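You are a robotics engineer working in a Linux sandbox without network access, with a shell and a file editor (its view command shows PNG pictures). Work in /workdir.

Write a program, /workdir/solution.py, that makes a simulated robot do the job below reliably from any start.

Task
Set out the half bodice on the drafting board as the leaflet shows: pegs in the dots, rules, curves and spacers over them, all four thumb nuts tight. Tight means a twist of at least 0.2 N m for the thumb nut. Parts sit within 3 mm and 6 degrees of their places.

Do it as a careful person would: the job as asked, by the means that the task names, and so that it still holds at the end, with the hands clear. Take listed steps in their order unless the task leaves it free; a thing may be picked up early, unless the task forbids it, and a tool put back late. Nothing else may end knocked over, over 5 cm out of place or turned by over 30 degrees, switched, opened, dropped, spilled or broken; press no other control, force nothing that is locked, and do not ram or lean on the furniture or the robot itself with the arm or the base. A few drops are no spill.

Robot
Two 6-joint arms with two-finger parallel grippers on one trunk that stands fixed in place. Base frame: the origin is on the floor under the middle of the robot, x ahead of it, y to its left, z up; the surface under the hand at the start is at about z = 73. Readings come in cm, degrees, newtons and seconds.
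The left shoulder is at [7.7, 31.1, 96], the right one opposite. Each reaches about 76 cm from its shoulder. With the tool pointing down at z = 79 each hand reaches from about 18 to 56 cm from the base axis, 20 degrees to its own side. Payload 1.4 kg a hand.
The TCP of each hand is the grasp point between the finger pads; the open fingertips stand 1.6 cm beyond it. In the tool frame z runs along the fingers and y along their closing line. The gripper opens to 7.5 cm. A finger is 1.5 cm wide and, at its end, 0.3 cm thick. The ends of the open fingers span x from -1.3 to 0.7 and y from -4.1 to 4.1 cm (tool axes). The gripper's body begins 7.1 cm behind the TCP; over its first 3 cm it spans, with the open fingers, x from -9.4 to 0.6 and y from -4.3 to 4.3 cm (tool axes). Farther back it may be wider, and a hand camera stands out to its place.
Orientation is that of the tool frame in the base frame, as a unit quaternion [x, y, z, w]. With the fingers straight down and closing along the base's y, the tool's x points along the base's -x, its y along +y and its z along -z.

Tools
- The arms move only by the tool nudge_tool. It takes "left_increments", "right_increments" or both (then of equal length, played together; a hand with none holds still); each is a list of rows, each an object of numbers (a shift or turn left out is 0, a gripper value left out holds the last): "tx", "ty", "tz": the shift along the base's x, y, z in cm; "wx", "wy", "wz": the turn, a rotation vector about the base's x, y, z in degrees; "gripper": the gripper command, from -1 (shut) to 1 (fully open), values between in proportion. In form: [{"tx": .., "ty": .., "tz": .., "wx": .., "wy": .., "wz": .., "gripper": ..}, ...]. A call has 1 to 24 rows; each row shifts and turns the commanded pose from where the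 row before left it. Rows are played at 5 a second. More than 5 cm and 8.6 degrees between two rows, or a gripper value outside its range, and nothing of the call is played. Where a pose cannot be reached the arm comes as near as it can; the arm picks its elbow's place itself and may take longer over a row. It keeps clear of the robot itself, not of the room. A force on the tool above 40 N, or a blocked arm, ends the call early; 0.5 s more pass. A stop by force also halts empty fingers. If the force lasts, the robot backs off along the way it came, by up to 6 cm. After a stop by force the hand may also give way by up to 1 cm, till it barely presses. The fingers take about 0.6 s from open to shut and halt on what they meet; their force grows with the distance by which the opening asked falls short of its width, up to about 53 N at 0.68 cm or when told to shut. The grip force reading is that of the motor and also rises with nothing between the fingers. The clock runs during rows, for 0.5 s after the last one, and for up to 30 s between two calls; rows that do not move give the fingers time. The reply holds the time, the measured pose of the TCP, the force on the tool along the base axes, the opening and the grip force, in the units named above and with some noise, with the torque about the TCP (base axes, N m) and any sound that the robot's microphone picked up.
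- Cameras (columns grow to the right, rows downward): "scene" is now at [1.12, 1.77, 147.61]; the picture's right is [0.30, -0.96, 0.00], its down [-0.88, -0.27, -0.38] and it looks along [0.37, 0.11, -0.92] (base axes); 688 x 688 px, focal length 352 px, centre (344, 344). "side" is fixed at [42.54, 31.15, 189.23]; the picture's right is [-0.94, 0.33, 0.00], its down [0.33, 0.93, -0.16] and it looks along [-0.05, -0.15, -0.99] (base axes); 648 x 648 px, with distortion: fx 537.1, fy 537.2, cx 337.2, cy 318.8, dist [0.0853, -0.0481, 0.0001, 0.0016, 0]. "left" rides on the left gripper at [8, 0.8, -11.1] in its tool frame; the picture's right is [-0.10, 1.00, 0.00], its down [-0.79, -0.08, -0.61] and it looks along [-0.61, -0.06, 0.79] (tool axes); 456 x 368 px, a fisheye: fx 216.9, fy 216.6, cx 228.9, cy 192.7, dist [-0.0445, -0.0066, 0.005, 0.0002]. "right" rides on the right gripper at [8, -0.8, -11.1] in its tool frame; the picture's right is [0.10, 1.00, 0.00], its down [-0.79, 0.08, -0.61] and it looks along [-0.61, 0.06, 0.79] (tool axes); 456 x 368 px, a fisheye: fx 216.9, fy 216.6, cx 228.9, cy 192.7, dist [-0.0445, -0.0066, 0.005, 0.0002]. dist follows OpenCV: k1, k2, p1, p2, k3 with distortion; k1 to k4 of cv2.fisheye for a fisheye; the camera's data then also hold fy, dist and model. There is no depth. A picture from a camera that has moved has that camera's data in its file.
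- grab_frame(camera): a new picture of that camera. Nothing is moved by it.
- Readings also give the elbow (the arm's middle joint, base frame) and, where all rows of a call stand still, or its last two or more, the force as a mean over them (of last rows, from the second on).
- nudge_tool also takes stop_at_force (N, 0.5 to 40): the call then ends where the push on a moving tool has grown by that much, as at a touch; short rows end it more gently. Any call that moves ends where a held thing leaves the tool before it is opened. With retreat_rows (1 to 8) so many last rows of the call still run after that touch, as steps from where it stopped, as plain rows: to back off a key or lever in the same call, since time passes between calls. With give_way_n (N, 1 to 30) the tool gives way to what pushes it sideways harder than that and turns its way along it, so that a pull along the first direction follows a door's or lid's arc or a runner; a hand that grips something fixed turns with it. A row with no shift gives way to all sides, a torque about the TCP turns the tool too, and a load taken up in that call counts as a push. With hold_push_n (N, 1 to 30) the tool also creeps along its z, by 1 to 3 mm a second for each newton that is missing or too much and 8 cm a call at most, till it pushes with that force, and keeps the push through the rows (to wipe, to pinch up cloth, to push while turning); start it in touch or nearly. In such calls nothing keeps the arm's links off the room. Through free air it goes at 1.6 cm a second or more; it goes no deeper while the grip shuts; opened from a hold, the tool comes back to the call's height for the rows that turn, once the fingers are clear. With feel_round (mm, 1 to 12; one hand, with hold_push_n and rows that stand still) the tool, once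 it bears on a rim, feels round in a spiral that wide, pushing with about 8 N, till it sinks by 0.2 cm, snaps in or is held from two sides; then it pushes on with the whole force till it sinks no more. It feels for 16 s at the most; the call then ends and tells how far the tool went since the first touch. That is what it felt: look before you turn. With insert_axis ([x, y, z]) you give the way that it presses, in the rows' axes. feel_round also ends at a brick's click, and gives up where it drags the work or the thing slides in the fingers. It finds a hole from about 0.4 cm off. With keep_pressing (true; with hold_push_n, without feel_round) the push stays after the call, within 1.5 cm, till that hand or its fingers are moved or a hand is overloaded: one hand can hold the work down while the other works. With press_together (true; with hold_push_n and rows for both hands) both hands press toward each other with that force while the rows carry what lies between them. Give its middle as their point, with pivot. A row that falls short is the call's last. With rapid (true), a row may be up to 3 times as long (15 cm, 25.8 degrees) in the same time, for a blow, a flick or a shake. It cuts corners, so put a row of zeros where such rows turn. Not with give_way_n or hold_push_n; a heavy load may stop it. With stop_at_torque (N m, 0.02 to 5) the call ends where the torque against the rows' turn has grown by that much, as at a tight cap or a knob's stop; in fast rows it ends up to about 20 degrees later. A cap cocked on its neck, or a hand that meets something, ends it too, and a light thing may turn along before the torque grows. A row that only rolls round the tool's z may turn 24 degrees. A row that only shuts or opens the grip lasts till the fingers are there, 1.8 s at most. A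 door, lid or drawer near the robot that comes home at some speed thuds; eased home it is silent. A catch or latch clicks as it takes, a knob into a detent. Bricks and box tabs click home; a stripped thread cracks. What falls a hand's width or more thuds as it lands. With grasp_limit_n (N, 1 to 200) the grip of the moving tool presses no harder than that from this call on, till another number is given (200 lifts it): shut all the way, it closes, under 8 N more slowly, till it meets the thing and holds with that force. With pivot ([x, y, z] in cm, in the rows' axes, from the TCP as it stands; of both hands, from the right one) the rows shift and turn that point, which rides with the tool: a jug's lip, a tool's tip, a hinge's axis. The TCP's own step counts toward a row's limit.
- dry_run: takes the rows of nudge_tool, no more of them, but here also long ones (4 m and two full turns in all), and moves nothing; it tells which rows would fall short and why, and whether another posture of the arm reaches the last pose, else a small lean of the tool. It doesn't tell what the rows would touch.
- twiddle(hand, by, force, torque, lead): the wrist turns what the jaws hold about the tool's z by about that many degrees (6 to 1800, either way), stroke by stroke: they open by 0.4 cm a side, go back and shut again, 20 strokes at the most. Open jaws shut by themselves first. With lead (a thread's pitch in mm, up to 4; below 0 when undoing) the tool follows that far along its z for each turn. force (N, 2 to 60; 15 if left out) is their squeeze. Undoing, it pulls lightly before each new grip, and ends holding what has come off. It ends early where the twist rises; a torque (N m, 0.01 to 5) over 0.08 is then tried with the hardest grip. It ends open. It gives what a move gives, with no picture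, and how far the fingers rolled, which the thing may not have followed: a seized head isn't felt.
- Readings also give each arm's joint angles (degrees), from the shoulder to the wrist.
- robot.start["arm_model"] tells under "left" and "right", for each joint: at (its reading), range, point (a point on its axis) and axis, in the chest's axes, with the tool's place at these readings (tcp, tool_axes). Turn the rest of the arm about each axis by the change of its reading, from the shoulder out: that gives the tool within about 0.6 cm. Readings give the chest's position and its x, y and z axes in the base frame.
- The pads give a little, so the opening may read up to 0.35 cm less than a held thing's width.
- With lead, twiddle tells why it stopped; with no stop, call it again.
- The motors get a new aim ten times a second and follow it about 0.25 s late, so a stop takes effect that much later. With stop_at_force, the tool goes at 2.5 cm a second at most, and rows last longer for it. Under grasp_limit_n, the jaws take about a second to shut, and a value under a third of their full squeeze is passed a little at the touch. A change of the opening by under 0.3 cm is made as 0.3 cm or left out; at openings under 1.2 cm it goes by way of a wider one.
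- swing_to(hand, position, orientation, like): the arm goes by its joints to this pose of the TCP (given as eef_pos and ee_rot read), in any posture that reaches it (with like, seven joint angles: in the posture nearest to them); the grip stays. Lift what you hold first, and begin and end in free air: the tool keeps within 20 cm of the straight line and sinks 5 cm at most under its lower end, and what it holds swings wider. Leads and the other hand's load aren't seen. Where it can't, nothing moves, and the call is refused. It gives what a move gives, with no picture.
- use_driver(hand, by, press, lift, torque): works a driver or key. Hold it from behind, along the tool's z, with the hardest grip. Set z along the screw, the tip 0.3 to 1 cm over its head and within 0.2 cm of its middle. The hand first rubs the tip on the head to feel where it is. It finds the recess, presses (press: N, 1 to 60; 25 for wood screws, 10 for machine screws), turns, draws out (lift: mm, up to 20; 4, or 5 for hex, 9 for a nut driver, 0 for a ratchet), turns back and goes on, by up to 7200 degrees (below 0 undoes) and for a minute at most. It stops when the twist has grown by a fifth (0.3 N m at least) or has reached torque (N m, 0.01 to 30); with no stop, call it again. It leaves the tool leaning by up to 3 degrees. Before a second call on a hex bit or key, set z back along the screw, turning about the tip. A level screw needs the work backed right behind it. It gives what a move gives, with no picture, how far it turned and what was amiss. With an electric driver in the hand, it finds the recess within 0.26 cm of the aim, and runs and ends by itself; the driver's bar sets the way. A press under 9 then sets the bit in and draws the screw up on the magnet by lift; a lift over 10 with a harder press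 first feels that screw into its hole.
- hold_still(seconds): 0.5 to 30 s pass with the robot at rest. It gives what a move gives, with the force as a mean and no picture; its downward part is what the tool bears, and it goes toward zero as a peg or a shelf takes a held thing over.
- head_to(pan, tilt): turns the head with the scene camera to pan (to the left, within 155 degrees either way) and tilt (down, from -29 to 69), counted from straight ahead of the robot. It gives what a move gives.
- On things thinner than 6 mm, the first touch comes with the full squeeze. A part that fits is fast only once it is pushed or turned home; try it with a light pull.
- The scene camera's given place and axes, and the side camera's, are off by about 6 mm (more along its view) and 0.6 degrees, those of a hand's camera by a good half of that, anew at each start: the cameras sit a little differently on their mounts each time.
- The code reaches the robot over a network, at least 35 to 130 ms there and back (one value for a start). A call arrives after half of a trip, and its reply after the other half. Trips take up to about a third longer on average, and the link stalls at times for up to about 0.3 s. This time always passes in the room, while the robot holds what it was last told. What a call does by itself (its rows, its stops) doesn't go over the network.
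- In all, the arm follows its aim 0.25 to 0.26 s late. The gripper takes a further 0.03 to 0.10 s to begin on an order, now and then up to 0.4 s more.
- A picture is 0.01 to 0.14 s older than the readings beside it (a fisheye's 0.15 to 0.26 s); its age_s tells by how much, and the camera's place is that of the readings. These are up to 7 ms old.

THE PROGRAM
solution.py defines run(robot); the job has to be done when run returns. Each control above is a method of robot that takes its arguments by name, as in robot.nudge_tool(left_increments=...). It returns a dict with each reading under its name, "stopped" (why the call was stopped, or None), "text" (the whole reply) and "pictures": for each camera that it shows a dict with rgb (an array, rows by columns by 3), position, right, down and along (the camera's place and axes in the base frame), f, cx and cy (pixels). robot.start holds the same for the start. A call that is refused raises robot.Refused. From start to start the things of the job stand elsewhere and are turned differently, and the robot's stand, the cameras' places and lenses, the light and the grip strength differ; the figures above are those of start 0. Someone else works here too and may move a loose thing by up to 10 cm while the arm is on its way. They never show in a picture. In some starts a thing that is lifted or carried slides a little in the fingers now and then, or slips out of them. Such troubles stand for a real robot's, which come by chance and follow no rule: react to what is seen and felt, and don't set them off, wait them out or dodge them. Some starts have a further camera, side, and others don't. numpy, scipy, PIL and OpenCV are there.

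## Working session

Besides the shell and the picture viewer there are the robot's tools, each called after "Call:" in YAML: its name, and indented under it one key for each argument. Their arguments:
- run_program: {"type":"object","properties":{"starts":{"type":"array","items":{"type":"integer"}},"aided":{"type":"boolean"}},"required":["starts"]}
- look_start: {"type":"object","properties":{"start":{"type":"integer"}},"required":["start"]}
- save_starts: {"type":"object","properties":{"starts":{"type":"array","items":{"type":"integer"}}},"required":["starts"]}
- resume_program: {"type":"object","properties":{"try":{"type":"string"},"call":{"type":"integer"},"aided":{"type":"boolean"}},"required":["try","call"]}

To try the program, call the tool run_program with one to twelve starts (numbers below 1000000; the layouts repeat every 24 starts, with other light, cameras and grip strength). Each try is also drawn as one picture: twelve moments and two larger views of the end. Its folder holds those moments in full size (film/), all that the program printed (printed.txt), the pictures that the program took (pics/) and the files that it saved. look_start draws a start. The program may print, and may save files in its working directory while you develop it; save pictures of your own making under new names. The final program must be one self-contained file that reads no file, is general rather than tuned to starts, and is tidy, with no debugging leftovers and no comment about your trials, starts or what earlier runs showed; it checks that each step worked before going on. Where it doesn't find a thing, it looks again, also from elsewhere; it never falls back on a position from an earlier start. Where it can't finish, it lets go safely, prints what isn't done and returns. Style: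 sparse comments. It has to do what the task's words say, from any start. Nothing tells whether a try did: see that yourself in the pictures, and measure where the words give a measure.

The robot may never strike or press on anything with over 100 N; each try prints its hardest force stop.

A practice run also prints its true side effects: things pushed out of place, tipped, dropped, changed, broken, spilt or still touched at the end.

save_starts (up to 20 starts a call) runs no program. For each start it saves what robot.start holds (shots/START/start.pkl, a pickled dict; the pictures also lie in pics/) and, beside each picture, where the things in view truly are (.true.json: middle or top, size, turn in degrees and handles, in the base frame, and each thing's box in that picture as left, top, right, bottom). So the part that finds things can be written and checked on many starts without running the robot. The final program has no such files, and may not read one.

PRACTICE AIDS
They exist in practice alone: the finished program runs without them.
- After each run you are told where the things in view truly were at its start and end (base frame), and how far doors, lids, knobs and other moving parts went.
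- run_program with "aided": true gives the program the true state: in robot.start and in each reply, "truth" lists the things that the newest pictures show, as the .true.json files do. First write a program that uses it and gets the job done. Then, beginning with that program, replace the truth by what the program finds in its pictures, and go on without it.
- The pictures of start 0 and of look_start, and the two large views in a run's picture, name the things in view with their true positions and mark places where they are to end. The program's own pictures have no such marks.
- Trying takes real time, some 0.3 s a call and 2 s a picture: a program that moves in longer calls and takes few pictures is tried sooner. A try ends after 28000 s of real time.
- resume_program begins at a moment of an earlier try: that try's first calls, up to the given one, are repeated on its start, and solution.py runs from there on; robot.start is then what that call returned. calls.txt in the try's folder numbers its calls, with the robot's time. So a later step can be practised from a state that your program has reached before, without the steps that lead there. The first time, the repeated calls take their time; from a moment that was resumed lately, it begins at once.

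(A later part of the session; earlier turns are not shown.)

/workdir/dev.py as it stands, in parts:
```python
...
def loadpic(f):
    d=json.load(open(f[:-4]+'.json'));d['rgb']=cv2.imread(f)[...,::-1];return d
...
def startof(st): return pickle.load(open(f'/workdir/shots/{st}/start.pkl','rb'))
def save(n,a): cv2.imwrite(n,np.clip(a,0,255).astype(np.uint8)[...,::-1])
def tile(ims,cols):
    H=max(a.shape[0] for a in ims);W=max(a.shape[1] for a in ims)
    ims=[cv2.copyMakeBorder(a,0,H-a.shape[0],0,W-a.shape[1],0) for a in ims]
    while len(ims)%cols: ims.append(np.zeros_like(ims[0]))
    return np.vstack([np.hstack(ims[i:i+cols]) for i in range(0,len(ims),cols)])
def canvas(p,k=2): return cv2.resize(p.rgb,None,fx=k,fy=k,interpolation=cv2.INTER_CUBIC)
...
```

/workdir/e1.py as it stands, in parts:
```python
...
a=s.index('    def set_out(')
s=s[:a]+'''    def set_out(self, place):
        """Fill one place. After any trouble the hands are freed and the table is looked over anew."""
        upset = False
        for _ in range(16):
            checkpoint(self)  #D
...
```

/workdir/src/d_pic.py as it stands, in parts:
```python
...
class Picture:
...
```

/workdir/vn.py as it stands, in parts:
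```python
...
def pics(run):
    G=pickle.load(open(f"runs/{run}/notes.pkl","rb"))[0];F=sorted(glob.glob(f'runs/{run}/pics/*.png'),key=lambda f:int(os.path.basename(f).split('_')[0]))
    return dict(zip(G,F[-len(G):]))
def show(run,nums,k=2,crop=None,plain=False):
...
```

```bash
cd /workdir && cat src/d_pic.py; head -5 runs/034_start50/calls.txt | cut -c1-300
```

```text
# ---------------------------------------------------------------- seeing

def summits(score, size, least):
    """Where the highest local peaks of a map lie, the best first."""
    peaks = np.argwhere((score == cv2.dilate(score, np.ones((size, size)))) & (score > least))
    return sorted(map(tuple, peaks), key=lambda p: -score[p])[:16]


class Picture:
    def __init__(self, data):
        self.rgb = data["rgb"].astype(np.float32)
        self.balance(self.rgb.reshape(-1, 3))
        self.f = np.array([data["f"], data.get("fy", data["f"])])
        self.c = np.array([data["cx"], data["cy"]])
        self.fisheye = np.array(data["dist"]) if data.get("model") == "fisheye" else None
        axes = Rotation.from_matrix(np.c_[data["right"], data["down"], data["along"]]).as_matrix()
        self.place = pose(axes, data["position"])
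        self.open = np.zeros(self.grey.shape, np.uint8)
        self.open[4:-4, 4:-4] = 1
        if self.fisheye is not None:
            v, u = np.indices(self.grey.shape)
            self.open[np.hypot(u - self.c[0], v - self.c[1]) > 1.02 * self.f[0]] = 0

    def balance(self, samples):
        """Take out the colour cast, given pixels that are mostly grey."""
        lit = samples[(samples.mean(1) > 30) & (samples.max(1) < 250)]
        if len(lit):
            self.rgb = self.rgb / np.median(lit / lit.mean(1, keepdims=True), 0)
        self.grey = self.rgb.mean(2)

    def bend(self, t):
        k, s = self.fisheye, t * t
        return 1 + s * (k[0] + s * (k[1] + s * (k[2] + s * k[3])))

    def project(self, X):
        if self.fisheye is None:
            return X[..., :2] / np.maximum(X[..., 2:], 1.0) * self.f + self.c
        r = np.hypot(X[..., 0], X[..., 1]) + 1e-9
        t = np.minimum(np.arctan2(r, X[..., 2]), 1.5)
        return X[..., :2] * (t * self.bend(t) / r)[..., None] * self.f + self.c

    def pixel(self, X):
        return self.project(apply(inv(self.place), X))

    @staticmethod
    def sample(image, uv):
        uv = np.atleast_2d(uv).astype(np.float32)
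        return cv2.remap(image, uv.reshape(len(uv), -1, 2), None, cv2.INTER_LINEAR).reshape(uv.shape[:-1] + image.shape[2:])

    def span(self, length, z):
        """About how many pixels a length at height z covers."""
        return int(length * self.f[0] / (self.place[2, 3] - z)) | 1

    def shows(self, X):
        return self.sample(self.open, self.pixel(X)) > 0

    def hide_hull(self, X, grow=3):
        hull = cv2.convexHull(np.rint(self.pixel(X)).astype(np.int32))
        cv2.fillConvexPoly(self.open, hull, 0)
        cv2.polylines(self.open, [hull], True, 0, 2 * grow)

    def colour(self, hue, pure=False):
        """How much of this hue each pixel holds; greys give 0. With pure, shading and neighbouring hues are left out."""
        a, b = self.rgb @ np.float32([0.707, -0.707, 0]), self.rgb @ np.float32([0.408, 0.408, -0.816])
        c, s = float(np.cos(rad(hue))), float(np.sin(rad(hue)))
        along, across = a * c + b * s, b * c - a * s
        if not pure:
            return np.maximum(along - 0.7 * np.abs(across), 0)
        below, above = (float(np.tan(rad(gap))) for gap in HUE_GAPS[hue])
        return np.maximum(along - np.maximum(across / above, -across / below), 0) / (self.grey + 15)

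    def patches(self, hue, size):
        """Near 1 where this hue is at its strongest within size pixels, 0 where it is missing."""
        amount = self.colour(hue, True)
        return amount / (cv2.dilate(cv2.blur(amount, (3, 3)), np.ones((size, size))) + 0.04)

    def dark_marks(self, size):
        closed = cv2.morphologyEx(self.grey, cv2.MORPH_CLOSE, np.ones((size, size)))
        return (closed - self.grey) / (closed + 20)

    def contrast(self):
        level = np.log(self.grey + 20)
        return np.clip(level - cv2.GaussianBlur(level, (0, 0), 3), -0.15, 0.15)

    def search(self, layers, z, area, yaws, step=0.3):
        """Slide weighted point patterns over the plane at height z. Gives the best score and pose at each place."""
        half = int(max(norm(X[:, :2], axis=1).max() for _, X, _ in layers) / step) + 2
        xs, ys = (np.arange(lo - half * step, hi + half * step, step) for lo, hi in area)
        uv = self.pixel(vec(xs[:, None], ys, z))
        seen = self.sample(self.open, uv)
        view = np.dstack([cv2.GaussianBlur(self.sample(image, uv) * seen, (0, 0), 0.7) for image, _, _ in layers])
        best = None
        for yaw in yaws:
            pattern = np.zeros((2 * half + 1, 2 * half + 1, len(layers)), np.float32)
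            for k, (_, X, weights) in enumerate(layers):
                i, j = np.rint(X @ about(2, yaw)[:2].T / step + half).astype(int).T
                np.add.at(pattern, (i, j, k), weights)
            score = cv2.matchTemplate(view, pattern, cv2.TM_CCORR)
            if best is None:
                best, turn = score, np.full(score.shape, yaw)
            turn[score > best] = yaw
            best = np.maximum(best, score)
        return [(best[i, j], flat(xs[i + half], ys[j + half], z, turn[i, j])) for i, j in summits(best, 7, -np.inf)]

    def edge_axes(self, T, X, D):
        """The pixels of an outline, and there the ways along it and outward."""
        uv = self.pixel(apply(T, X))
        t = unit(self.pixel(apply(T, X + 0.01 * D)) - uv)
        return uv, t, t[:, ::-1] * (-1, 1)

    def trace(self, image, T, X, D, reach, least, ridge=False, own=None):
        """Look across an outline for where image falls outward, for a dark line, or for any change in a colour image.

        With own, only places count where that falls outward too.
        """
        keep = self.shows(apply(T, X)) if len(X) else np.zeros(0, bool)
        X, D = X[keep], D[keep]
        if not len(X):
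            return X, X[:, :2], X[:, :2], np.zeros(0, bool)
        uv, t, n = self.edge_axes(T, X, D)
        s = np.arange(-reach - 3, reach + 3.01, 0.25)
        m = len(s) - 24

        def across(values):
            profile = sum(self.sample(values, (uv + k * t)[:, None] + s[:, None] * n[:, None]) for k in (-1, 0, 1)) / 3
            return lambda k: profile[:, 12 + k:12 + k + m]

        at = across(image)
        if ridge:
            high, low = np.minimum(at(-10), at(10)), (at(-2) + at(0) + at(2)) / 3
            score = at(-8) + at(8) - at(-2) - at(2)
        elif image.ndim == 3:
            high, low = norm(at(-6) - at(6), axis=2), 0
            score = norm(at(-3) + at(-1) - at(1) - at(3), axis=2)
        else:
            high, low = at(-6), at(6)
            score = at(-4) + at(-2) - at(2) - at(4)
        good = high - low > least[0] + least[1] * np.maximum(high, low)
        if own is not None:
            at = across(own)
            good &= at(-8) > 1.3 * at(8) + 0.03
        good[:, 1:-1] &= (score[:, 1:-1] >= score[:, :-2]) & (score[:, 1:-1] >= score[:, 2:])
        good[:, [0, -1]] = False
        i, j = np.arange(len(X)), np.argmax(good * score / (1 + (s[12:-12] / reach) ** 2), 1).clip(1, m - 2)
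        a, b, c = score[i, j - 1], score[i, j], score[i, j + 1]
        off = s[12 + j] + 0.25 * np.clip((a - c) / (2 * (a - 2 * b + c) - 1e-6), -0.5, 0.5)
        return X, uv + off[:, None] * n, n, good[i, j]

    def peg_tip(self, T, ahead):
        """How far along ahead a peg's tip lies from where T has it: the gold is followed to its end."""
        X, D = PEG.tip(apply(inv(T), self.place[:3, 3]))
        uv, _, n = self.edge_axes(T, X, D)
        s = np.arange(-0.6 * norm(uv[4] - self.pixel(apply(T, PEG_LENGTH / 2 * UP))), 14, 0.2)
        at = uv + s[:, None, None] * n[4]
        gold = self.sample(self.colour(GOLD, True), at[:, 2:7]).mean(1)
        last = s[np.cumsum(np.minimum(gold, 0.3) - np.clip(0.25 * gold[:15].mean(), 0.05, 0.14)).argmax()]
        step = norm(self.sample(self.rgb, at - 0.8 * n) - self.sample(self.rgb, at + 0.8 * n), axis=2)
        score = (step / (step + 40)).mean(1) * np.exp(-((s - last) / 3) ** 2)
        return s[score.argmax()] / ((self.pixel(apply(T, X[4]) + 0.1 * ahead) - uv[4]) @ n[4] * 10)

    def fit(self, start, frame, doubt, edges, reaches):
        """Move a model from start till its edges lie on the picture's.

        doubt: how far it may turn about and shift along the axes of frame. Gives the pose, the share of the
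        visible edge points that agree, and their number.
        """
        T, total, prior = start, np.zeros(6), 1 / np.square(doubt)
        for reach in reaches:
            X, U, n, found = joined(edges(T, reach))
            if found.sum() < 6:
                return start, 0.0, 0
            for _ in range(3):
                P = apply(T, X)
                uv = self.pixel(P)
                r = np.sum((uv - U) * n, 1)
                G = np.stack([np.sum((self.pixel(P + 1e-3 * e) - uv) * n, 1) * 1e3 for e in frame[:3, :3].T], 1)
                J = np.c_[np.cross(apply(inv(frame), P), G), G]
                w = found / (1 + (r / (0.4 * reach)) ** 2) ** 2 / (0.45 * reach) ** 2
                H = J.T @ (J * w[:, None]) + np.diag(prior)
                total -= np.linalg.solve(H, J.T @ (w * r) + prior * total)
                T = frame @ pose(rot(total[:3]), total[3:]) @ inv(frame) @ start
        agree = found & (np.abs(r) < 0.8)
        return T, agree.mean(), int(agree.sum())

    def fit_board(self, start, frame, doubt, reaches):
        white = self.rgb.min(2)

        def edges(T, reach):
            eye = apply(inv(T), self.place[:3, 3])
            X, D = BOARD_RIM
            sheer = np.sum((eye - X) * np.cross(D, UP), 1) < 0
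            return [self.trace(white, T, *LINES, reach, (4, 0.1), ridge=True),
                    self.trace(white, T, DOT_RIMS[0], -DOT_RIMS[1], min(reach, 3), (8, 0.25)),
                    self.trace(white, T, X[sheer], D[sheer], reach, (4, 0.1))]

        return self.fit(start, frame, doubt, edges, reaches)

    def fit_part(self, shape, start, frame, doubt, reaches, floor=0):
        own = None if shape is SPACER else self.colour(shape.hue, True)

        def edges(T, reach):
            eye = apply(inv(T), self.place[:3, 3])
            X, D = shape.silhouette(eye)
            shown = apply(T, X)[:, 2] > floor
            X, D = X[shown], D[shown]
            if shape is SPACER:
                return [self.trace(self.grey, T, X, -D, min(reach, 2.5), (5, 0.1)),
                        self.trace(self.grey, T, *shape.wall_top(eye), min(reach, 2), (12, 0.25)),
                        self.trace(self.rgb, T, *shape.hole_rims(), min(reach, 2), (12, 0))]
            if reach > 3:
                return [self.trace(own, T, X, D, reach, (0.04, 0.25))]
            holes = [] if shape is PEG else [self.trace(self.rgb, T, *shape.hole_rims(), reach, (12, 0))]
            return [self.trace(self.rgb, T, X, D, reach, (10, 0), own=own)] + holes

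        return self.fit(start, frame, doubt, edges, reaches)

    def find_board(self, yaws):
        X, D = BOARD_RIM
        out = 0.6 * np.cross(D, UP)
        marks = np.vstack([LINES[0], np.repeat(list(PINS.values()), 8, 0)])
        layers = [(self.dark_marks(7), marks, 3 / len(marks)),
                  (4 * self.contrast(), np.vstack([X - out, X + out]), np.repeat([1, -1], len(X)) / len(X))]
        return self.search(layers, TOP, ((18, 58), (-20, 50)), yaws)[0][1]

    def aim_at_board(self, board):
        """Turn the camera by a few degrees so that the board's lines fall on dark lines of the picture."""
        dark = (self.dark_marks(7) > 0.2) & (cv2.dilate(self.grey, np.ones((5, 5))) > 90) & (self.open > 0)
        nearness = np.exp(-cv2.distanceTransform((~dark).astype(np.uint8), cv2.DIST_L2, 3) ** 2 / 18)
        turns = rot(rad(grid(np.arange(-9, 9.1, 0.75), np.arange(-9, 9.1, 0.75), np.arange(-6, 7, 2))))
        P = apply(inv(self.place) @ board, LINES[0][::2])
        score = self.sample(nearness, self.project(P @ turns)).sum(1)
        self.place = self.place @ pose(turns[score.argmax()])

    def fingertip(self, tool, opening, side):
        """The pixel of a finger's front corner, where it stands against something bright."""
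        tip, root = self.pixel(apply(tool, [fingertip(opening, side), (0.2, side * (opening / 2 + 0.3), -1.3)]))
        way = unit(tip - root)
        along, across = np.arange(-22, 14, 0.25), np.arange(-14, 14, 0.25)
        uv = tip + along[:, None, None] * way + across[:, None] * way[::-1] * (-1, 1)
        patch = self.sample(self.grey, uv)
        dark, bright = np.percentile(patch[:24], 10), np.median(patch[-60:])
        labels = cv2.connectedComponents((patch < (dark + bright) / 2).astype(np.uint8))[1]
        finger = labels == np.bincount(labels[:8].ravel(), labels[:8].ravel() > 0).argmax()
        end = np.flatnonzero(finger.any(1))[-1]
        if bright < 1.8 * dark or not 30 < end < len(along) - 4 or finger[end - 6].sum() > 28:
            return None
        return uv[end, 0] + (np.nonzero(finger[end - 8:end + 1])[1].mean() * (uv[0, 1] - uv[0, 0]))


def fingertip(opening, side):
    return vec(0.62, side * (opening / 2 + 0.1), 1.55)


1 4.5 s nudge_tool
2 9.9 s nudge_tool
3 13.9 s nudge_tool
4 14.0 s grab_frame
5 20.6 s nudge_tool
```

```bash
cd /workdir && python3 - <<'E'
from vn import *
ims=show('034_start50',[475,477],2)
P=pics('034_start50');p=Picture(loadpic(P[624]));im=canvas(p,2)[200:936,250:1162].copy();ims.append(im*230/np.percentile(im,98))
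ims+=show('034_start50',[549],2)
save('v/a.png',tile(ims,2))
E
```

```text
(no output)
```

View /workdir/v/a.png

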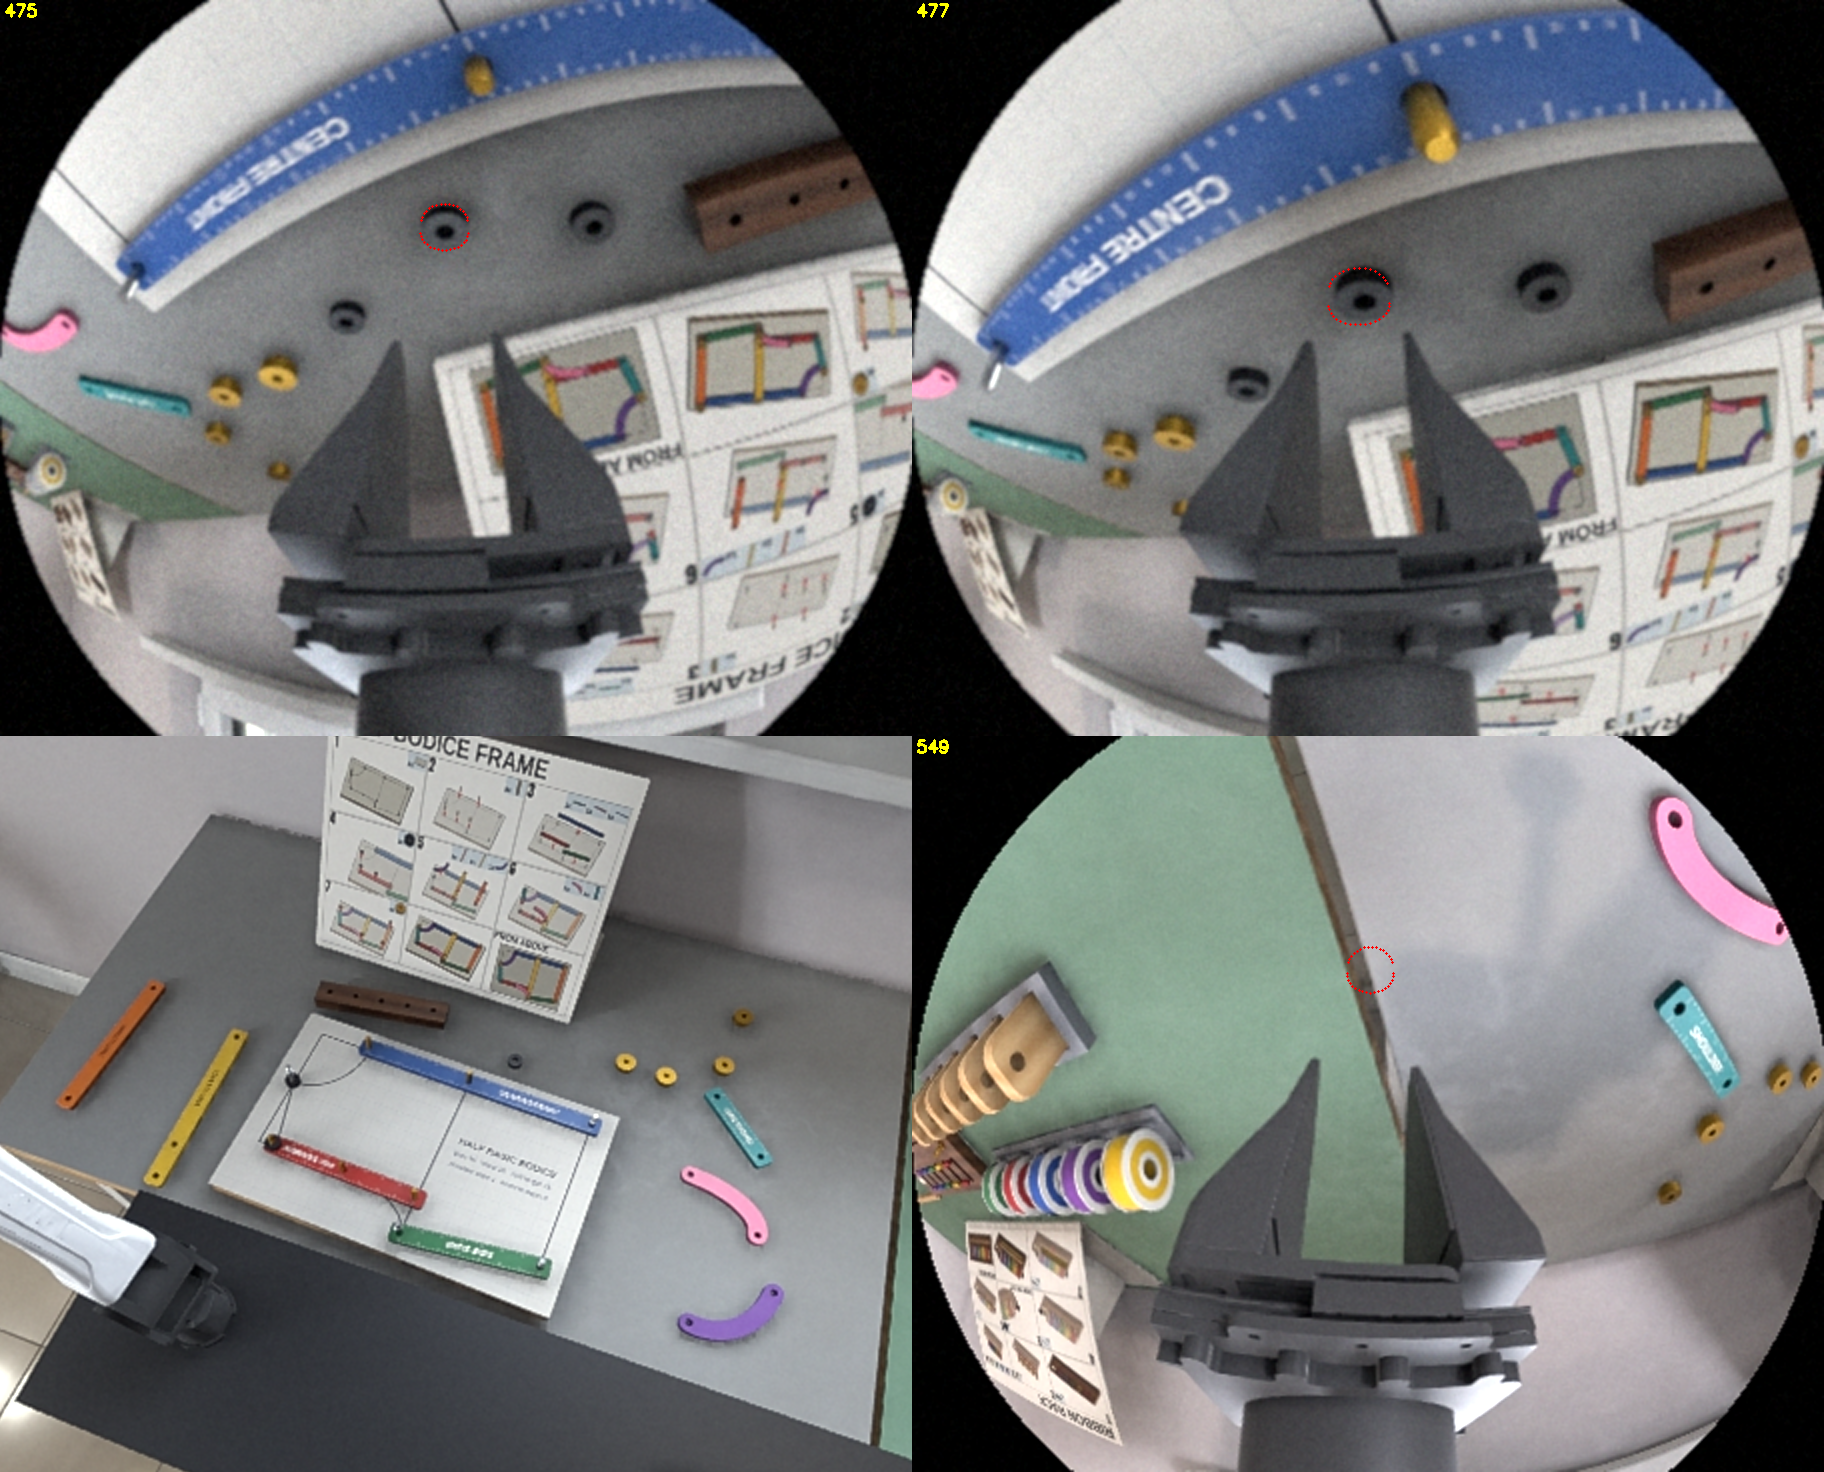

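```bash
cd /workdir && awk '/^c1190 /,/^c1231 /' runs/034_start57/notes.txt | cut -c1-230; python3 - <<'E'
from vn import *
P=pics('034_start57');print([k for k in P if 1205<k<1240])
ks=[k for k in P if 1205<k<1232 and 'scene' not in P[k]][-3:]
ims=show('034_start57',ks,2)
k=[k for k in P if k>1226 and 'scene' in P[k]][0]
p=Picture(loadpic(P[k]));im=canvas(p,2)[200:936,250:1162].copy();ims.append(im*230/np.percentile(im,98))
save('v/a.png',tile(ims,2))
E
```

```text
c1190 t2187 w5329 CHECKPOINT
c1190 t2187 w5329 PLAN the thumb nut at the under point left seat 1.77 tilt 0.00 [-26.  41. 100.  42.  -3.  -4.] [-41.  26. 119.  38.  -2. -36.]
c1197 t2208 w5343 sight #1197 nut 0.98 54 moved [0.82 0.7 ] -61.43
c1199 t2210 w5345 sight #1199 nut 0.91 50 moved [ 0.59 -0.15] 0.00
c1200 t2212 w5346 land [ 0.82 -0.92  0.42]
c1204 t2218 w5381 grip nut over -0.04 off [ 0.75 -0.71  0.05] width 2.65
c1208 t2223 w5387 held #1208 nut 0.81 30 [0] moved [ 0.15 -0.15 -0.17] [-0.   -0.63 -0.  ]
c1208 t2223 w5387 board #1208  0.97 35 moved [-0.61 -0.72 -0.14]
c1208 t2223 w5387 aim step [-2.79  0.69 -0.  ] miss 13.97 over 2.37
c1210 t2225 w5389 held #1210 nut 0.78 29 [0] moved [ 0.21  0.01 -0.2 ] [-0.   -0.67 -0.  ]
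c1210 t2225 w5389 board #1210  1.00 29 moved [ 0.15 -1.19  0.45]
c1210 t2225 w5389 aim step [-0.15  0.46 -0.  ] miss 1.57 over 0.45
c1218 t2237 w5399 held #1218 nut 0.84 31 [0] moved [ 0.26  0.06 -0.18] [-0.01 -0.61 -0.  ]
c1218 t2237 w5399 board #1218  0.97 28 moved [-0.26 -1.12  0.42]
c1218 t2237 w5399 aim step [ 0.02  0.13 -0.  ] miss 0.42 over 0.44
c1219 t2238 w5403 dip 0.43 0.43 [ 1.35 -0.71] [-1.3, 0.7, 1.6]
c1220 t2242 w5425 thread 0.56 [0.43 0.3 ] [2.3, -1.5, 0.2] [-0.25, -0.39, 0.04]
c1220 t2242 w5425 strokes left 10.00 200.00 [[-44.0, 18.0, 127.0, 38.0, -12.0, -94.0], [-50.0, 18.0, 127.0, 39.0, 8.0, 101.0]]
c1226 t2257 w5445 back [-0.06 -0.18  2.04] 0.00
c1226 t2257 w5445 TROUBLE the nut is not on its stud
c1226 t2257 w5445 CHECKPOINT
c1231 t2269 w5460 follow [(np.float64(0.9716981132075472), 103)] [np.float64(0.03352748085663875)]
[1208, 1210, 1218, 1231, 1234, 1238]
```

View /workdir/v/a.png

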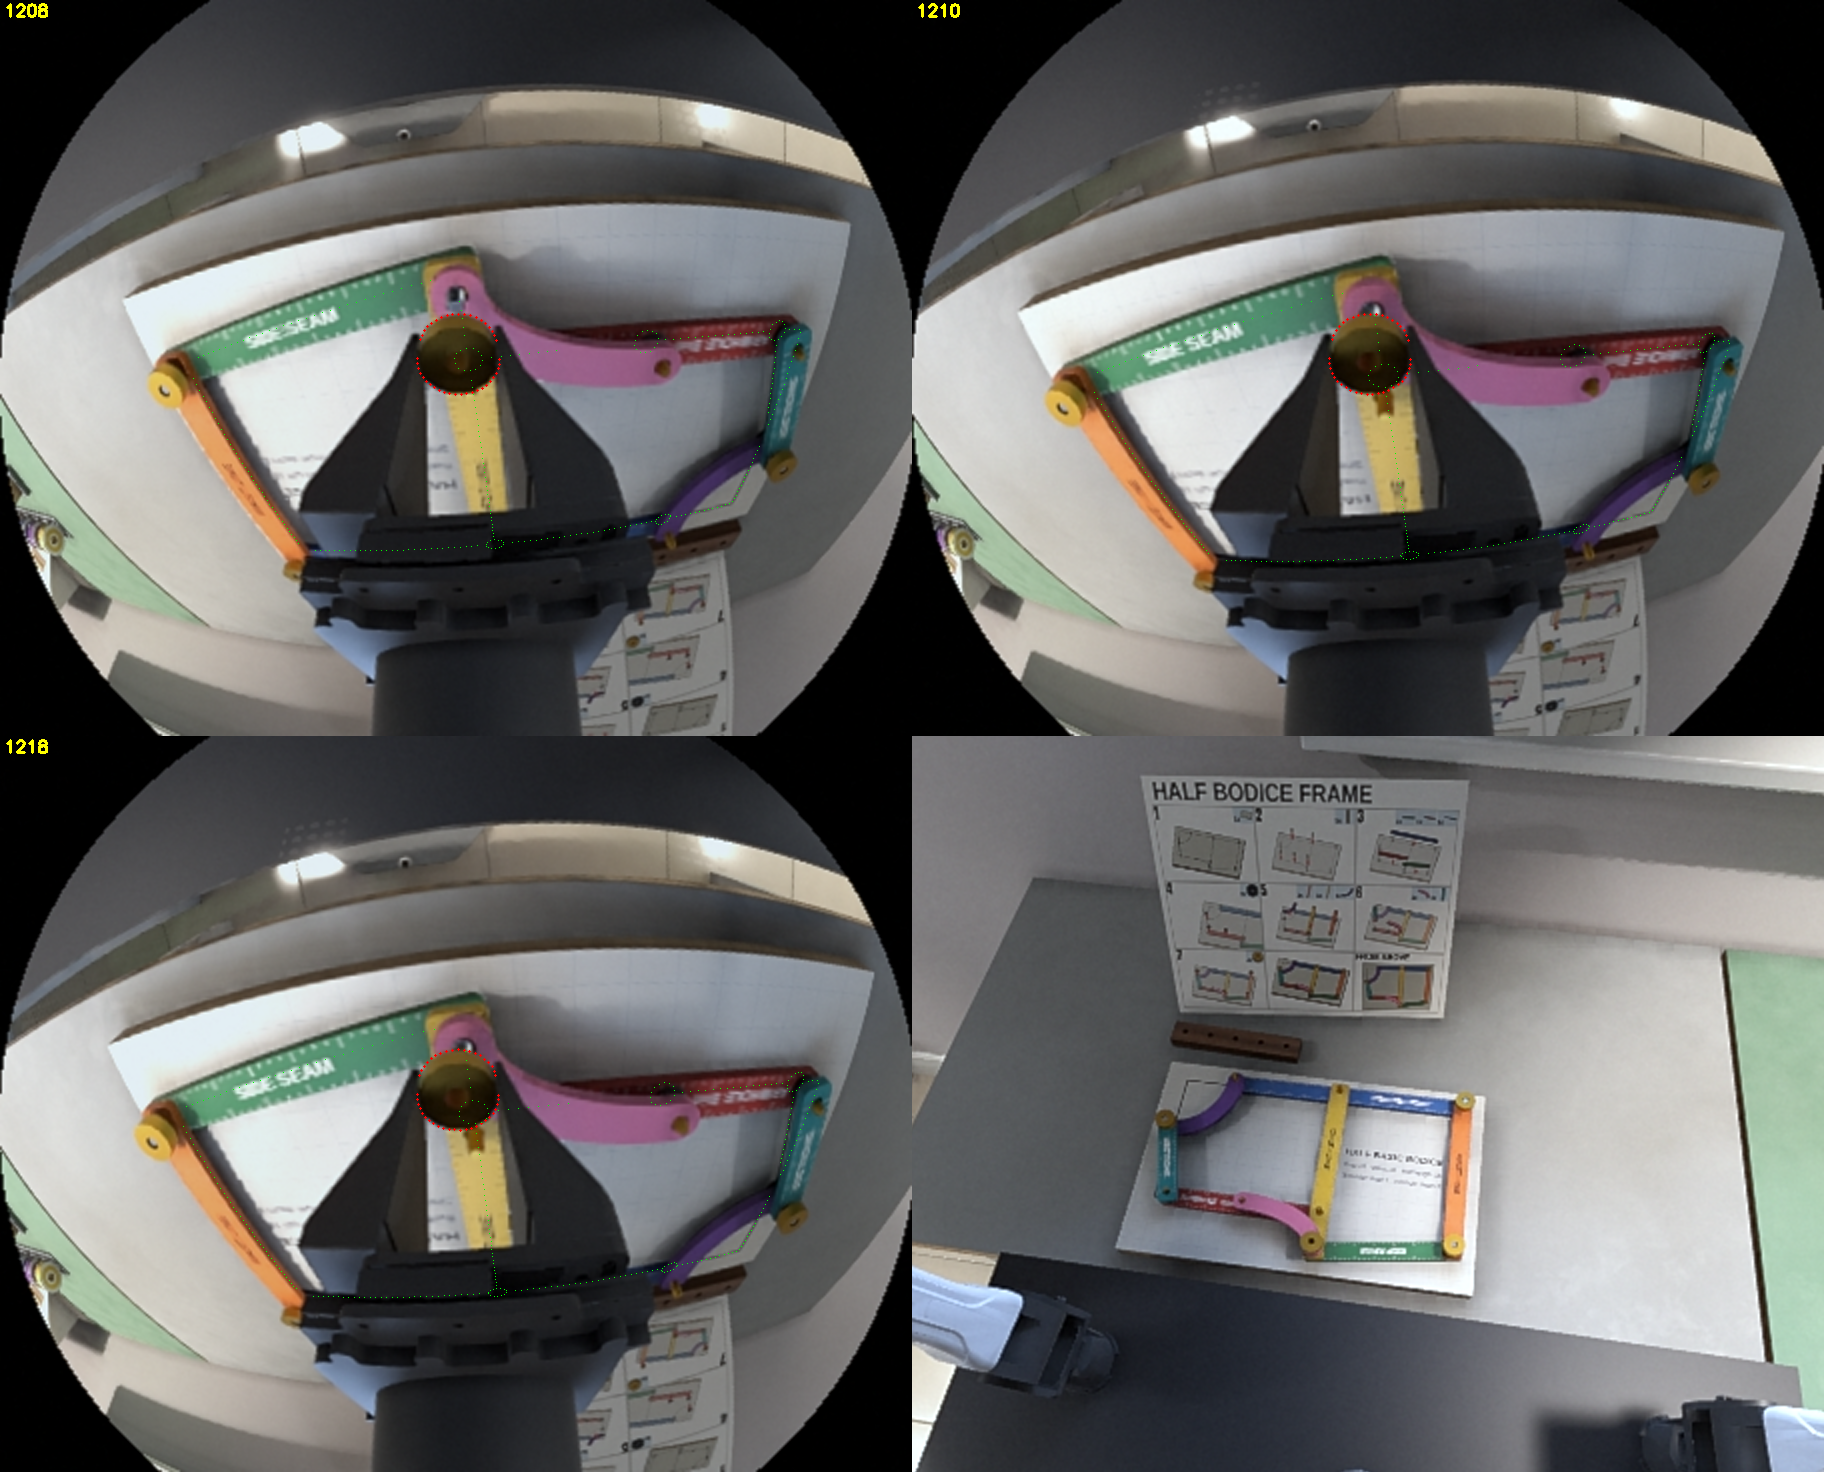

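```bash
cd /workdir && for s in 53 55 49; do echo == $s; grep -B5 -A1 -E "TROUBLE the (hand|nut)" runs/034_start$s/notes.txt | grep -v CHECKPOINT | cut -c1-250; done; echo; grep -h "tighten" runs/034_*/notes.txt | awk '{n=NF; print $(n-2),$(n-1),$n, n-4}' | tr '\n' ';'
```

```text
== 53
c875 t1483 w2474 cw 321.46 [-0.19 -0.08  0.14] 2.57 [0.7, 1.4, -0.3] [0.09, 0.41, -0.25]
c876 t1487 w2495 back [-0.04 -0.13  0.15] 2.67
c890 t1503 w2605 tighten [-0.08, 0.09, 0.1, 0.13, 0.1, 0.1, 0.06, 0.13, 0.07, 0.1, 0.09, 0.14, 0.09, 0.13]
c891 t1507 w2640 cw 513.14 [0.09 0.11 0.24] 2.67 [-6.7, 5.9, 0.5] [0.0, -0.06, 0.16]
c892 t1509 w2650 SHORT 0 18 ["left hand out of reach, approached as far as the arm can: row 1 (row 1: the arm can't take that pose from this posture; short by 0.0 cm and 3.0 degrees)", "left joints allow a turn about the tool's z of: [20.0, -30.0]"] 
c892 t1509 w2650 TROUBLE the hand could not swing round the nut
--
c1250 t2325 w5812 back [0.02 0.1  0.5 ] 2.67
c1251 t2328 w5827 cw 927.78 [ 0.05 -0.13  0.41] 2.67 [-4.8, 2.9, 2.4] [0.19, -0.3, 0.13]
c1252 t2331 w5835 back [0.05 0.11 0.53] 2.57
c1253 t2334 w5849 cw 1019.38 [ 0.08 -0.18  0.45] 2.57 [-4.1, 3.9, 2.1] [0.12, -0.29, 0.14]
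c1254 t2335 w5854 SHORT 0 11 ["left hand out of reach, approached as far as the arm can: row 1 (row 1: the arm can't take that pose from this posture; short by 0.0 cm and 3.0 degrees)", "left joints allow a turn about the tool's z of: [50.0, -120.0]"
c1254 t2335 w5854 TROUBLE the hand could not swing round the nut
--
c1268 t2374 w5910 back [-0.    0.04  0.61] 2.61
c1269 t2377 w5923 cw 1241.38 [ 0.02 -0.12  0.56] 2.61 [-2.2, 3.1, 2.1] [0.12, -0.08, 0.09]
c1270 t2380 w5932 back [0.04 0.04 0.64] 2.57
c1271 t2383 w5945 cw 1314.80 [ 0.04 -0.15  0.56] 2.57 [-2.5, 1.9, 3.0] [0.38, -0.02, 0.07]
c1272 t2384 w5950 SHORT 0 10 ["left hand out of reach, approached as far as the arm can: row 1 (row 1: the arm can't take that pose from this posture; short by 0.0 cm and 3.0 degrees)", "left joints allow a turn about the tool's z of: [40.0, -110.0]"
c1272 t2384 w5950 TROUBLE the hand could not swing round the nut
--
c1312 t2492 w6314 back [0.12 0.07 0.67] 2.57
c1313 t2495 w6332 cw 2168.40 [ 0.11 -0.12  0.63] 2.57 [-4.1, 3.2, 1.6] [0.12, -0.23, 0.11]
c1314 t2498 w6341 back [0.05 0.06 0.64] 2.67
c1315 t2502 w6360 cw 2220.50 [ 0.09 -0.12  0.57] 2.57 [-3.1, 4.3, 2.4] [-0.06, -0.04, 0.46]
c1316 t2503 w6365 SHORT 0 8 ["left hand out of reach, approached as far as the arm can: row 1 (row 1: the arm can't take that pose from this posture; short by 0.0 cm and 4.0 degrees)", "left joints allow a turn about the tool's z of: [70.0, -100.0]"]
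c1316 t2503 w6365 TROUBLE the hand could not swing round the nut
== 55
c1127 t2082 w4023 thread 0.50 [1.36 1.48] [3.7, 2.4, 0.0] [0.08, -0.21, 0.08]
c1127 t2082 w4023 strokes left 0.00 200.00 [[29.0, 27.0, 116.0, 39.0, 0.0, -95.0], [14.0, 27.0, 116.0, 39.0, 0.0, 90.0]]
c1128 t2087 w4041 back [-0.01  0.1   0.38] 2.66
c1129 t2092 w4069 cw 197.06 [0.03 0.   0.34] 2.66 [3.7, 2.0, -1.0] [0.12, -0.37, 0.09]
c1130 t2093 w4074 SHORT 0 19 ["left hand out of reach, approached as far as the arm can: row 1 (row 1: the arm can't take that pose from this posture; short by 0.0 cm and 3.0 degrees)", "left joints allow a turn about the tool's z of: [20.0, -220.0]"
c1130 t2093 w4074 TROUBLE the hand could not swing round the nut
== 49
c940 t1592 w3480 TRUTH nut []
c940 t1592 w3480 PLAN the thumb nut at the side point right relay 8.63 tilt 28.00 [ 2. 60. 71. 22.  3.  2.] [ 38.  28. 125.  -1.   1.  -2.]
c943 t1599 w3487 sight #943 nut 0.84 46 moved [ 3.8  -1.09] -0.00
c945 t1601 w3490 sight #945 nut 0.00 0 moved [0. 0.] 0.00
c945 t1601 w3490 TROUBLE the nut is not where it was

0.08, 0.09, 0.1] 14;0.42, 0.47, 0.52] 14;0.48, 0.56, 0.64] 9;0.49, 0.62, 0.65] 8;0.48, 0.57, 0.6] 13;0.49, 0.6, 0.7] 4;0.47, 0.54, 0.56] 7;0.41, 0.51, 0.54] 8;0.43, 0.57, 0.57] 6;0.46, 0.58, 0.61] 12;0.48, 0.55, 0.58] 10;0.4, 0.45, 0.54] 14;0.5, 0.54, 0.56] 9;0.43, 0.53, 0.56] 11;0.52, 0.48, 0.62] 14;0.14, 0.09, 0.13] 14;0.47, 0.54, 0.56] 9;0.47, 0.53, 0.57] 6;0.48, 0.57, 0.59] 12;0.49, 0.55, 0.69] 13;0.5, 0.54, 0.62] 6;0.44, 0.51, 0.58] 12;0.45, 0.51, 0.55] 9;0.47, 0.52, 0.56] 13;0.49, 0.55, 0.6] 10;0.25, 0.37, 0.56] 14;0.14, 0.07, 0.22] 14;0.41, 0.54, 0.6] 11;0.41, 0.51, 0.51] 6;0.1, 0.12, 0.1] 14;0.44, 0.57, 0.63] 4;0.43, 0.51, 0.52] 11;0.11, 0.1, 0.11] 14;0.44, 0.6, 0.69] 9;0.03, 0.13, 0.25] 14;0.46, 0.52, 0.57]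 8;0.49, 0.63, 0.66] 4;0.15, 0.21, 0.18] 14;0.1, 0.09, 0.05] 14;0.35, 0.55, 0.56] 10;0.45, 0.52, 0.53] 7;0.24, 0.17, 0.11] 14;0.15, 0.26, 0.37] 14;0.4, 0.53, 0.63] 6;0.44, 0.53, 0.57] 13;[0.3, 0.55, 0.68] 3;0.43, 0.45, 0.53] 14;0.49, 0.56, 0.52] 7;
```

```bash
cd /workdir && grep -h -B1 "TROUBLE the \(spacer\|pink\)" runs/034_start5[567]/notes.txt | cut -c1-200; grep -h -E "STOP|SHORT" runs/034_*/notes.txt | grep -v torque | cut -c1-260 | head -30
```

```text
c476 t839 w1056 sight #476 spacer 0.16 9 moved [-0.84 -0.47] 0.00
c476 t839 w1056 TROUBLE the spacer is not where it was
--
c486 t862 w1079 sight #486 spacer 0.00 0 moved [0. 0.] 0.00
c486 t862 w1079 TROUBLE the spacer is not where it was
--
c538 t955 w1202 sight #538 spacer 0.17 10 moved [-0.73 -0.63] -0.00
c538 t955 w1202 TROUBLE the spacer is not where it was
--
c468 t808 w1039 sight #468 spacer 0.00 0 moved [0. 0.] 0.00
c468 t808 w1039 TROUBLE the spacer is not where it was
--
c705 t1188 w1688 sight #705 pink 0.54 63 moved [ 1.98 -2.13] -0.04
c705 t1188 w1688 TROUBLE the pink is not where it was
c289 t537 w643 STOP stopped in row 5 (left hand): the force on the tool passed its limit at 40 N (the readings are from after the stop); the commanded pose is now the measured one
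c289 t537 w643 SHORT 0 5 ["left joints allow a turn about the tool's z of: [50.0, -150.0]", 'stops so far: 1, the hardest at 40 N', 'stopped in row 5 (left hand): the force on the tool passed its limit at 40 N (the readings are from after the stop); the comman
c246 t427 w542 STOP stopped in row 2 (left hand): the force on the tool passed its limit at 42 N (the readings are from after the stop); the commanded pose is now the measured one
c246 t427 w542 SHORT 0 4 ["left joints allow a turn about the tool's z of: [90.0, -150.0]", 'stops so far: 1, the hardest at 42 N', 'stopped in row 2 (left hand): the force on the tool passed its limit at 42 N (the readings are from after the stop); the comman
c277 t470 w601 STOP stopped in row 2 (left hand): the force on the tool passed its limit at 40 N (the readings are from after the stop); the commanded pose is now the measured one
c277 t470 w601 SHORT 0 4 ["left joints allow a turn about the tool's z of: [120.0, -30.0]", 'stops so far: 2, the hardest at 42 N', 'stopped in row 2 (left hand): the force on the tool passed its limit at 40 N (the readings are from after the stop); the comman
c892 t1509 w2650 SHORT 0 18 ["left hand out of reach, approached as far as the arm can: row 1 (row 1: the arm can't take that pose from this posture; short by 0.0 cm and 3.0 degrees)", "left joints allow a turn about the tool's z of: [20.0, -30.0]"] [ -40.   6
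c1254 t2335 w5854 SHORT 0 11 ["left hand out of reach, approached as far as the arm can: row 1 (row 1: the arm can't take that pose from this posture; short by 0.0 cm and 3.0 degrees)", "left joints allow a turn about the tool's z of: [50.0, -120.0]"] [-35.   
c1272 t2384 w5950 SHORT 0 10 ["left hand out of reach, approached as far as the arm can: row 1 (row 1: the arm can't take that pose from this posture; short by 0.0 cm and 3.0 degrees)", "left joints allow a turn about the tool's z of: [40.0, -110.0]"] [-35.   
c1316 t2503 w6365 SHORT 0 8 ["left hand out of reach, approached as far as the arm can: row 1 (row 1: the arm can't take that pose from this posture; short by 0.0 cm and 4.0 degrees)", "left joints allow a turn about the tool's z of: [70.0, -100.0]"] [-36.   8
c1130 t2093 w4074 SHORT 0 19 ["left hand out of reach, approached as far as the arm can: row 1 (row 1: the arm can't take that pose from this posture; short by 0.0 cm and 3.0 degrees)", "left joints allow a turn about the tool's z of: [20.0, -220.0]"] [ 28.  2
c248 t449 w555 STOP stopped in row 2 (left hand): the force on the tool passed its limit at 53 N (the readings are from after the stop); the commanded pose is now the measured one
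c248 t449 w555 SHORT 0 4 ["left joints allow a turn about the tool's z of: [70.0, -170.0]", 'stops so far: 1, the hardest at 53 N', 'stopped in row 2 (left hand): the force on the tool passed its limit at 53 N (the readings are from after the stop); the comman
c1278 t2378 w5527 SHORT 24 53 ["right hand out of reach, approached as far as the arm can: row 23 (row 23: the arm would meet the robot's body; short by 0.5 cm and 1.0 degrees)", "right joints allow a turn about the tool's z of: [10.0, -20.0]", 'stops so far: 
```

```bash
cd /workdir && for s in 48 49 57; do echo == $s; grep -B4 -A2 -E "STOP stopped in row . \(left hand\): the force" runs/034_start$s/notes.txt | grep -v SHORT | cut -c1-170; done; python3 - <<'E'
from dev import *
s=startof(0);print([ (a,b) for a,b in zip(s['arm_model']['right']['at'],s['arm_model']['right']['range'])])
E
```

```text
== 48
c284 t530 w633 aim step [-7.91  0.35  0.  ] miss 52.44 over 5.95
c286 t533 w636 board #286  1.00 190 moved [ 0.22 -0.76  0.82]
c286 t533 w636 aim step [ 0.09  0.03 -0.  ] miss 0.47 over 0.41
c288 t536 w640 dip 0.55 0.55 [ 2.95 -2.58] [-1.6, 1.1, 2.8]
c289 t537 w643 STOP stopped in row 5 (left hand): the force on the tool passed its limit at 40 N (the readings are from after the stop); the commanded pose is now the mea
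c289 t537 w643 down 0.20 [0.52 0.5 ] [ 0.04  0.2  -0.02] [-0.1, 1.0, 0.2]
== 49
c241 t421 w528 aim step [ 0.27  0.04 -0.  ] miss 0.91 over 0.43
c243 t424 w535 dip 0.51 0.51 [ 3.23 -1.55] [-1.1, 1.3, 3.9]
c244 t425 w538 down 0.27 [1.   0.69] [-0.04 -0.42  0.26] [-3.6, 5.2, 16.9]
c245 t427 w540 down 0.25 [1.19 0.81] [ 0.12 -0.68  0.26] [-6.8, 6.3, 25.8]
c246 t427 w542 STOP stopped in row 2 (left hand): the force on the tool passed its limit at 42 N (the readings are from after the stop); the commanded pose is now the mea
c250 t431 w548 confirm #250 peg 0.80 20 True [ 0.65 -0.12 -0.31] [-0.18 -0.01 -0.  ]
--
c273 t465 w593 aim step [-0.09 -0.15  0.  ] miss 0.58 over 0.33
c274 t466 w595 dip 0.45 0.45 [ 0.33 -0.65] [-0.8, 0.2, 3.7]
c275 t468 w597 down 0.19 [-0.92 -0.11] [0.05 0.08 0.05] [-1.2, 2.5, 11.0]
c276 t469 w600 down 0.17 [-0.87 -0.1 ] [0.05 0.07 0.05] [-2.8, 4.4, 15.1]
c277 t470 w601 STOP stopped in row 2 (left hand): the force on the tool passed its limit at 40 N (the readings are from after the stop); the commanded pose is now the mea
c281 t474 w607 confirm #281 peg 0.96 24 True [ 0.37  0.31 -0.49] [-0.03  0.04 -0.  ]
== 57
c243 t442 w543 aim step [ 0.12 -0.03 -0.  ] miss 0.37 over 0.34
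c245 t445 w548 dip 0.58 0.58 [ 3.46 -0.97] [-1.2, 1.2, 3.0]
c246 t446 w551 down 0.23 [ 0.28 -0.48] [-0.41 -0.08 -0.03] [-3.7, 3.3, 16.7]
c247 t448 w554 down 0.22 [ 0.38 -0.38] [-0.34 -0.15 -0.03] [-7.1, 7.2, 24.7]
c248 t449 w555 STOP stopped in row 2 (left hand): the force on the tool passed its limit at 53 N (the readings are from after the stop); the commanded pose is now the mea
c252 t452 w561 confirm #252 peg 0.96 24 True [ 0.24  0.38 -0.56] [-0.08 -0.01 -0.  ]
[(30.13, [-148.0, 173.0]), (14.03, [-88.0, 118.0]), (0.0, [0.0, 0.0]), (95.35, [2.0, 175.0]), (70.42, [-88.0, 88.0]), (89.48, [2.0, 178.0]), (29.57, [-118.0, 118.0])]
```

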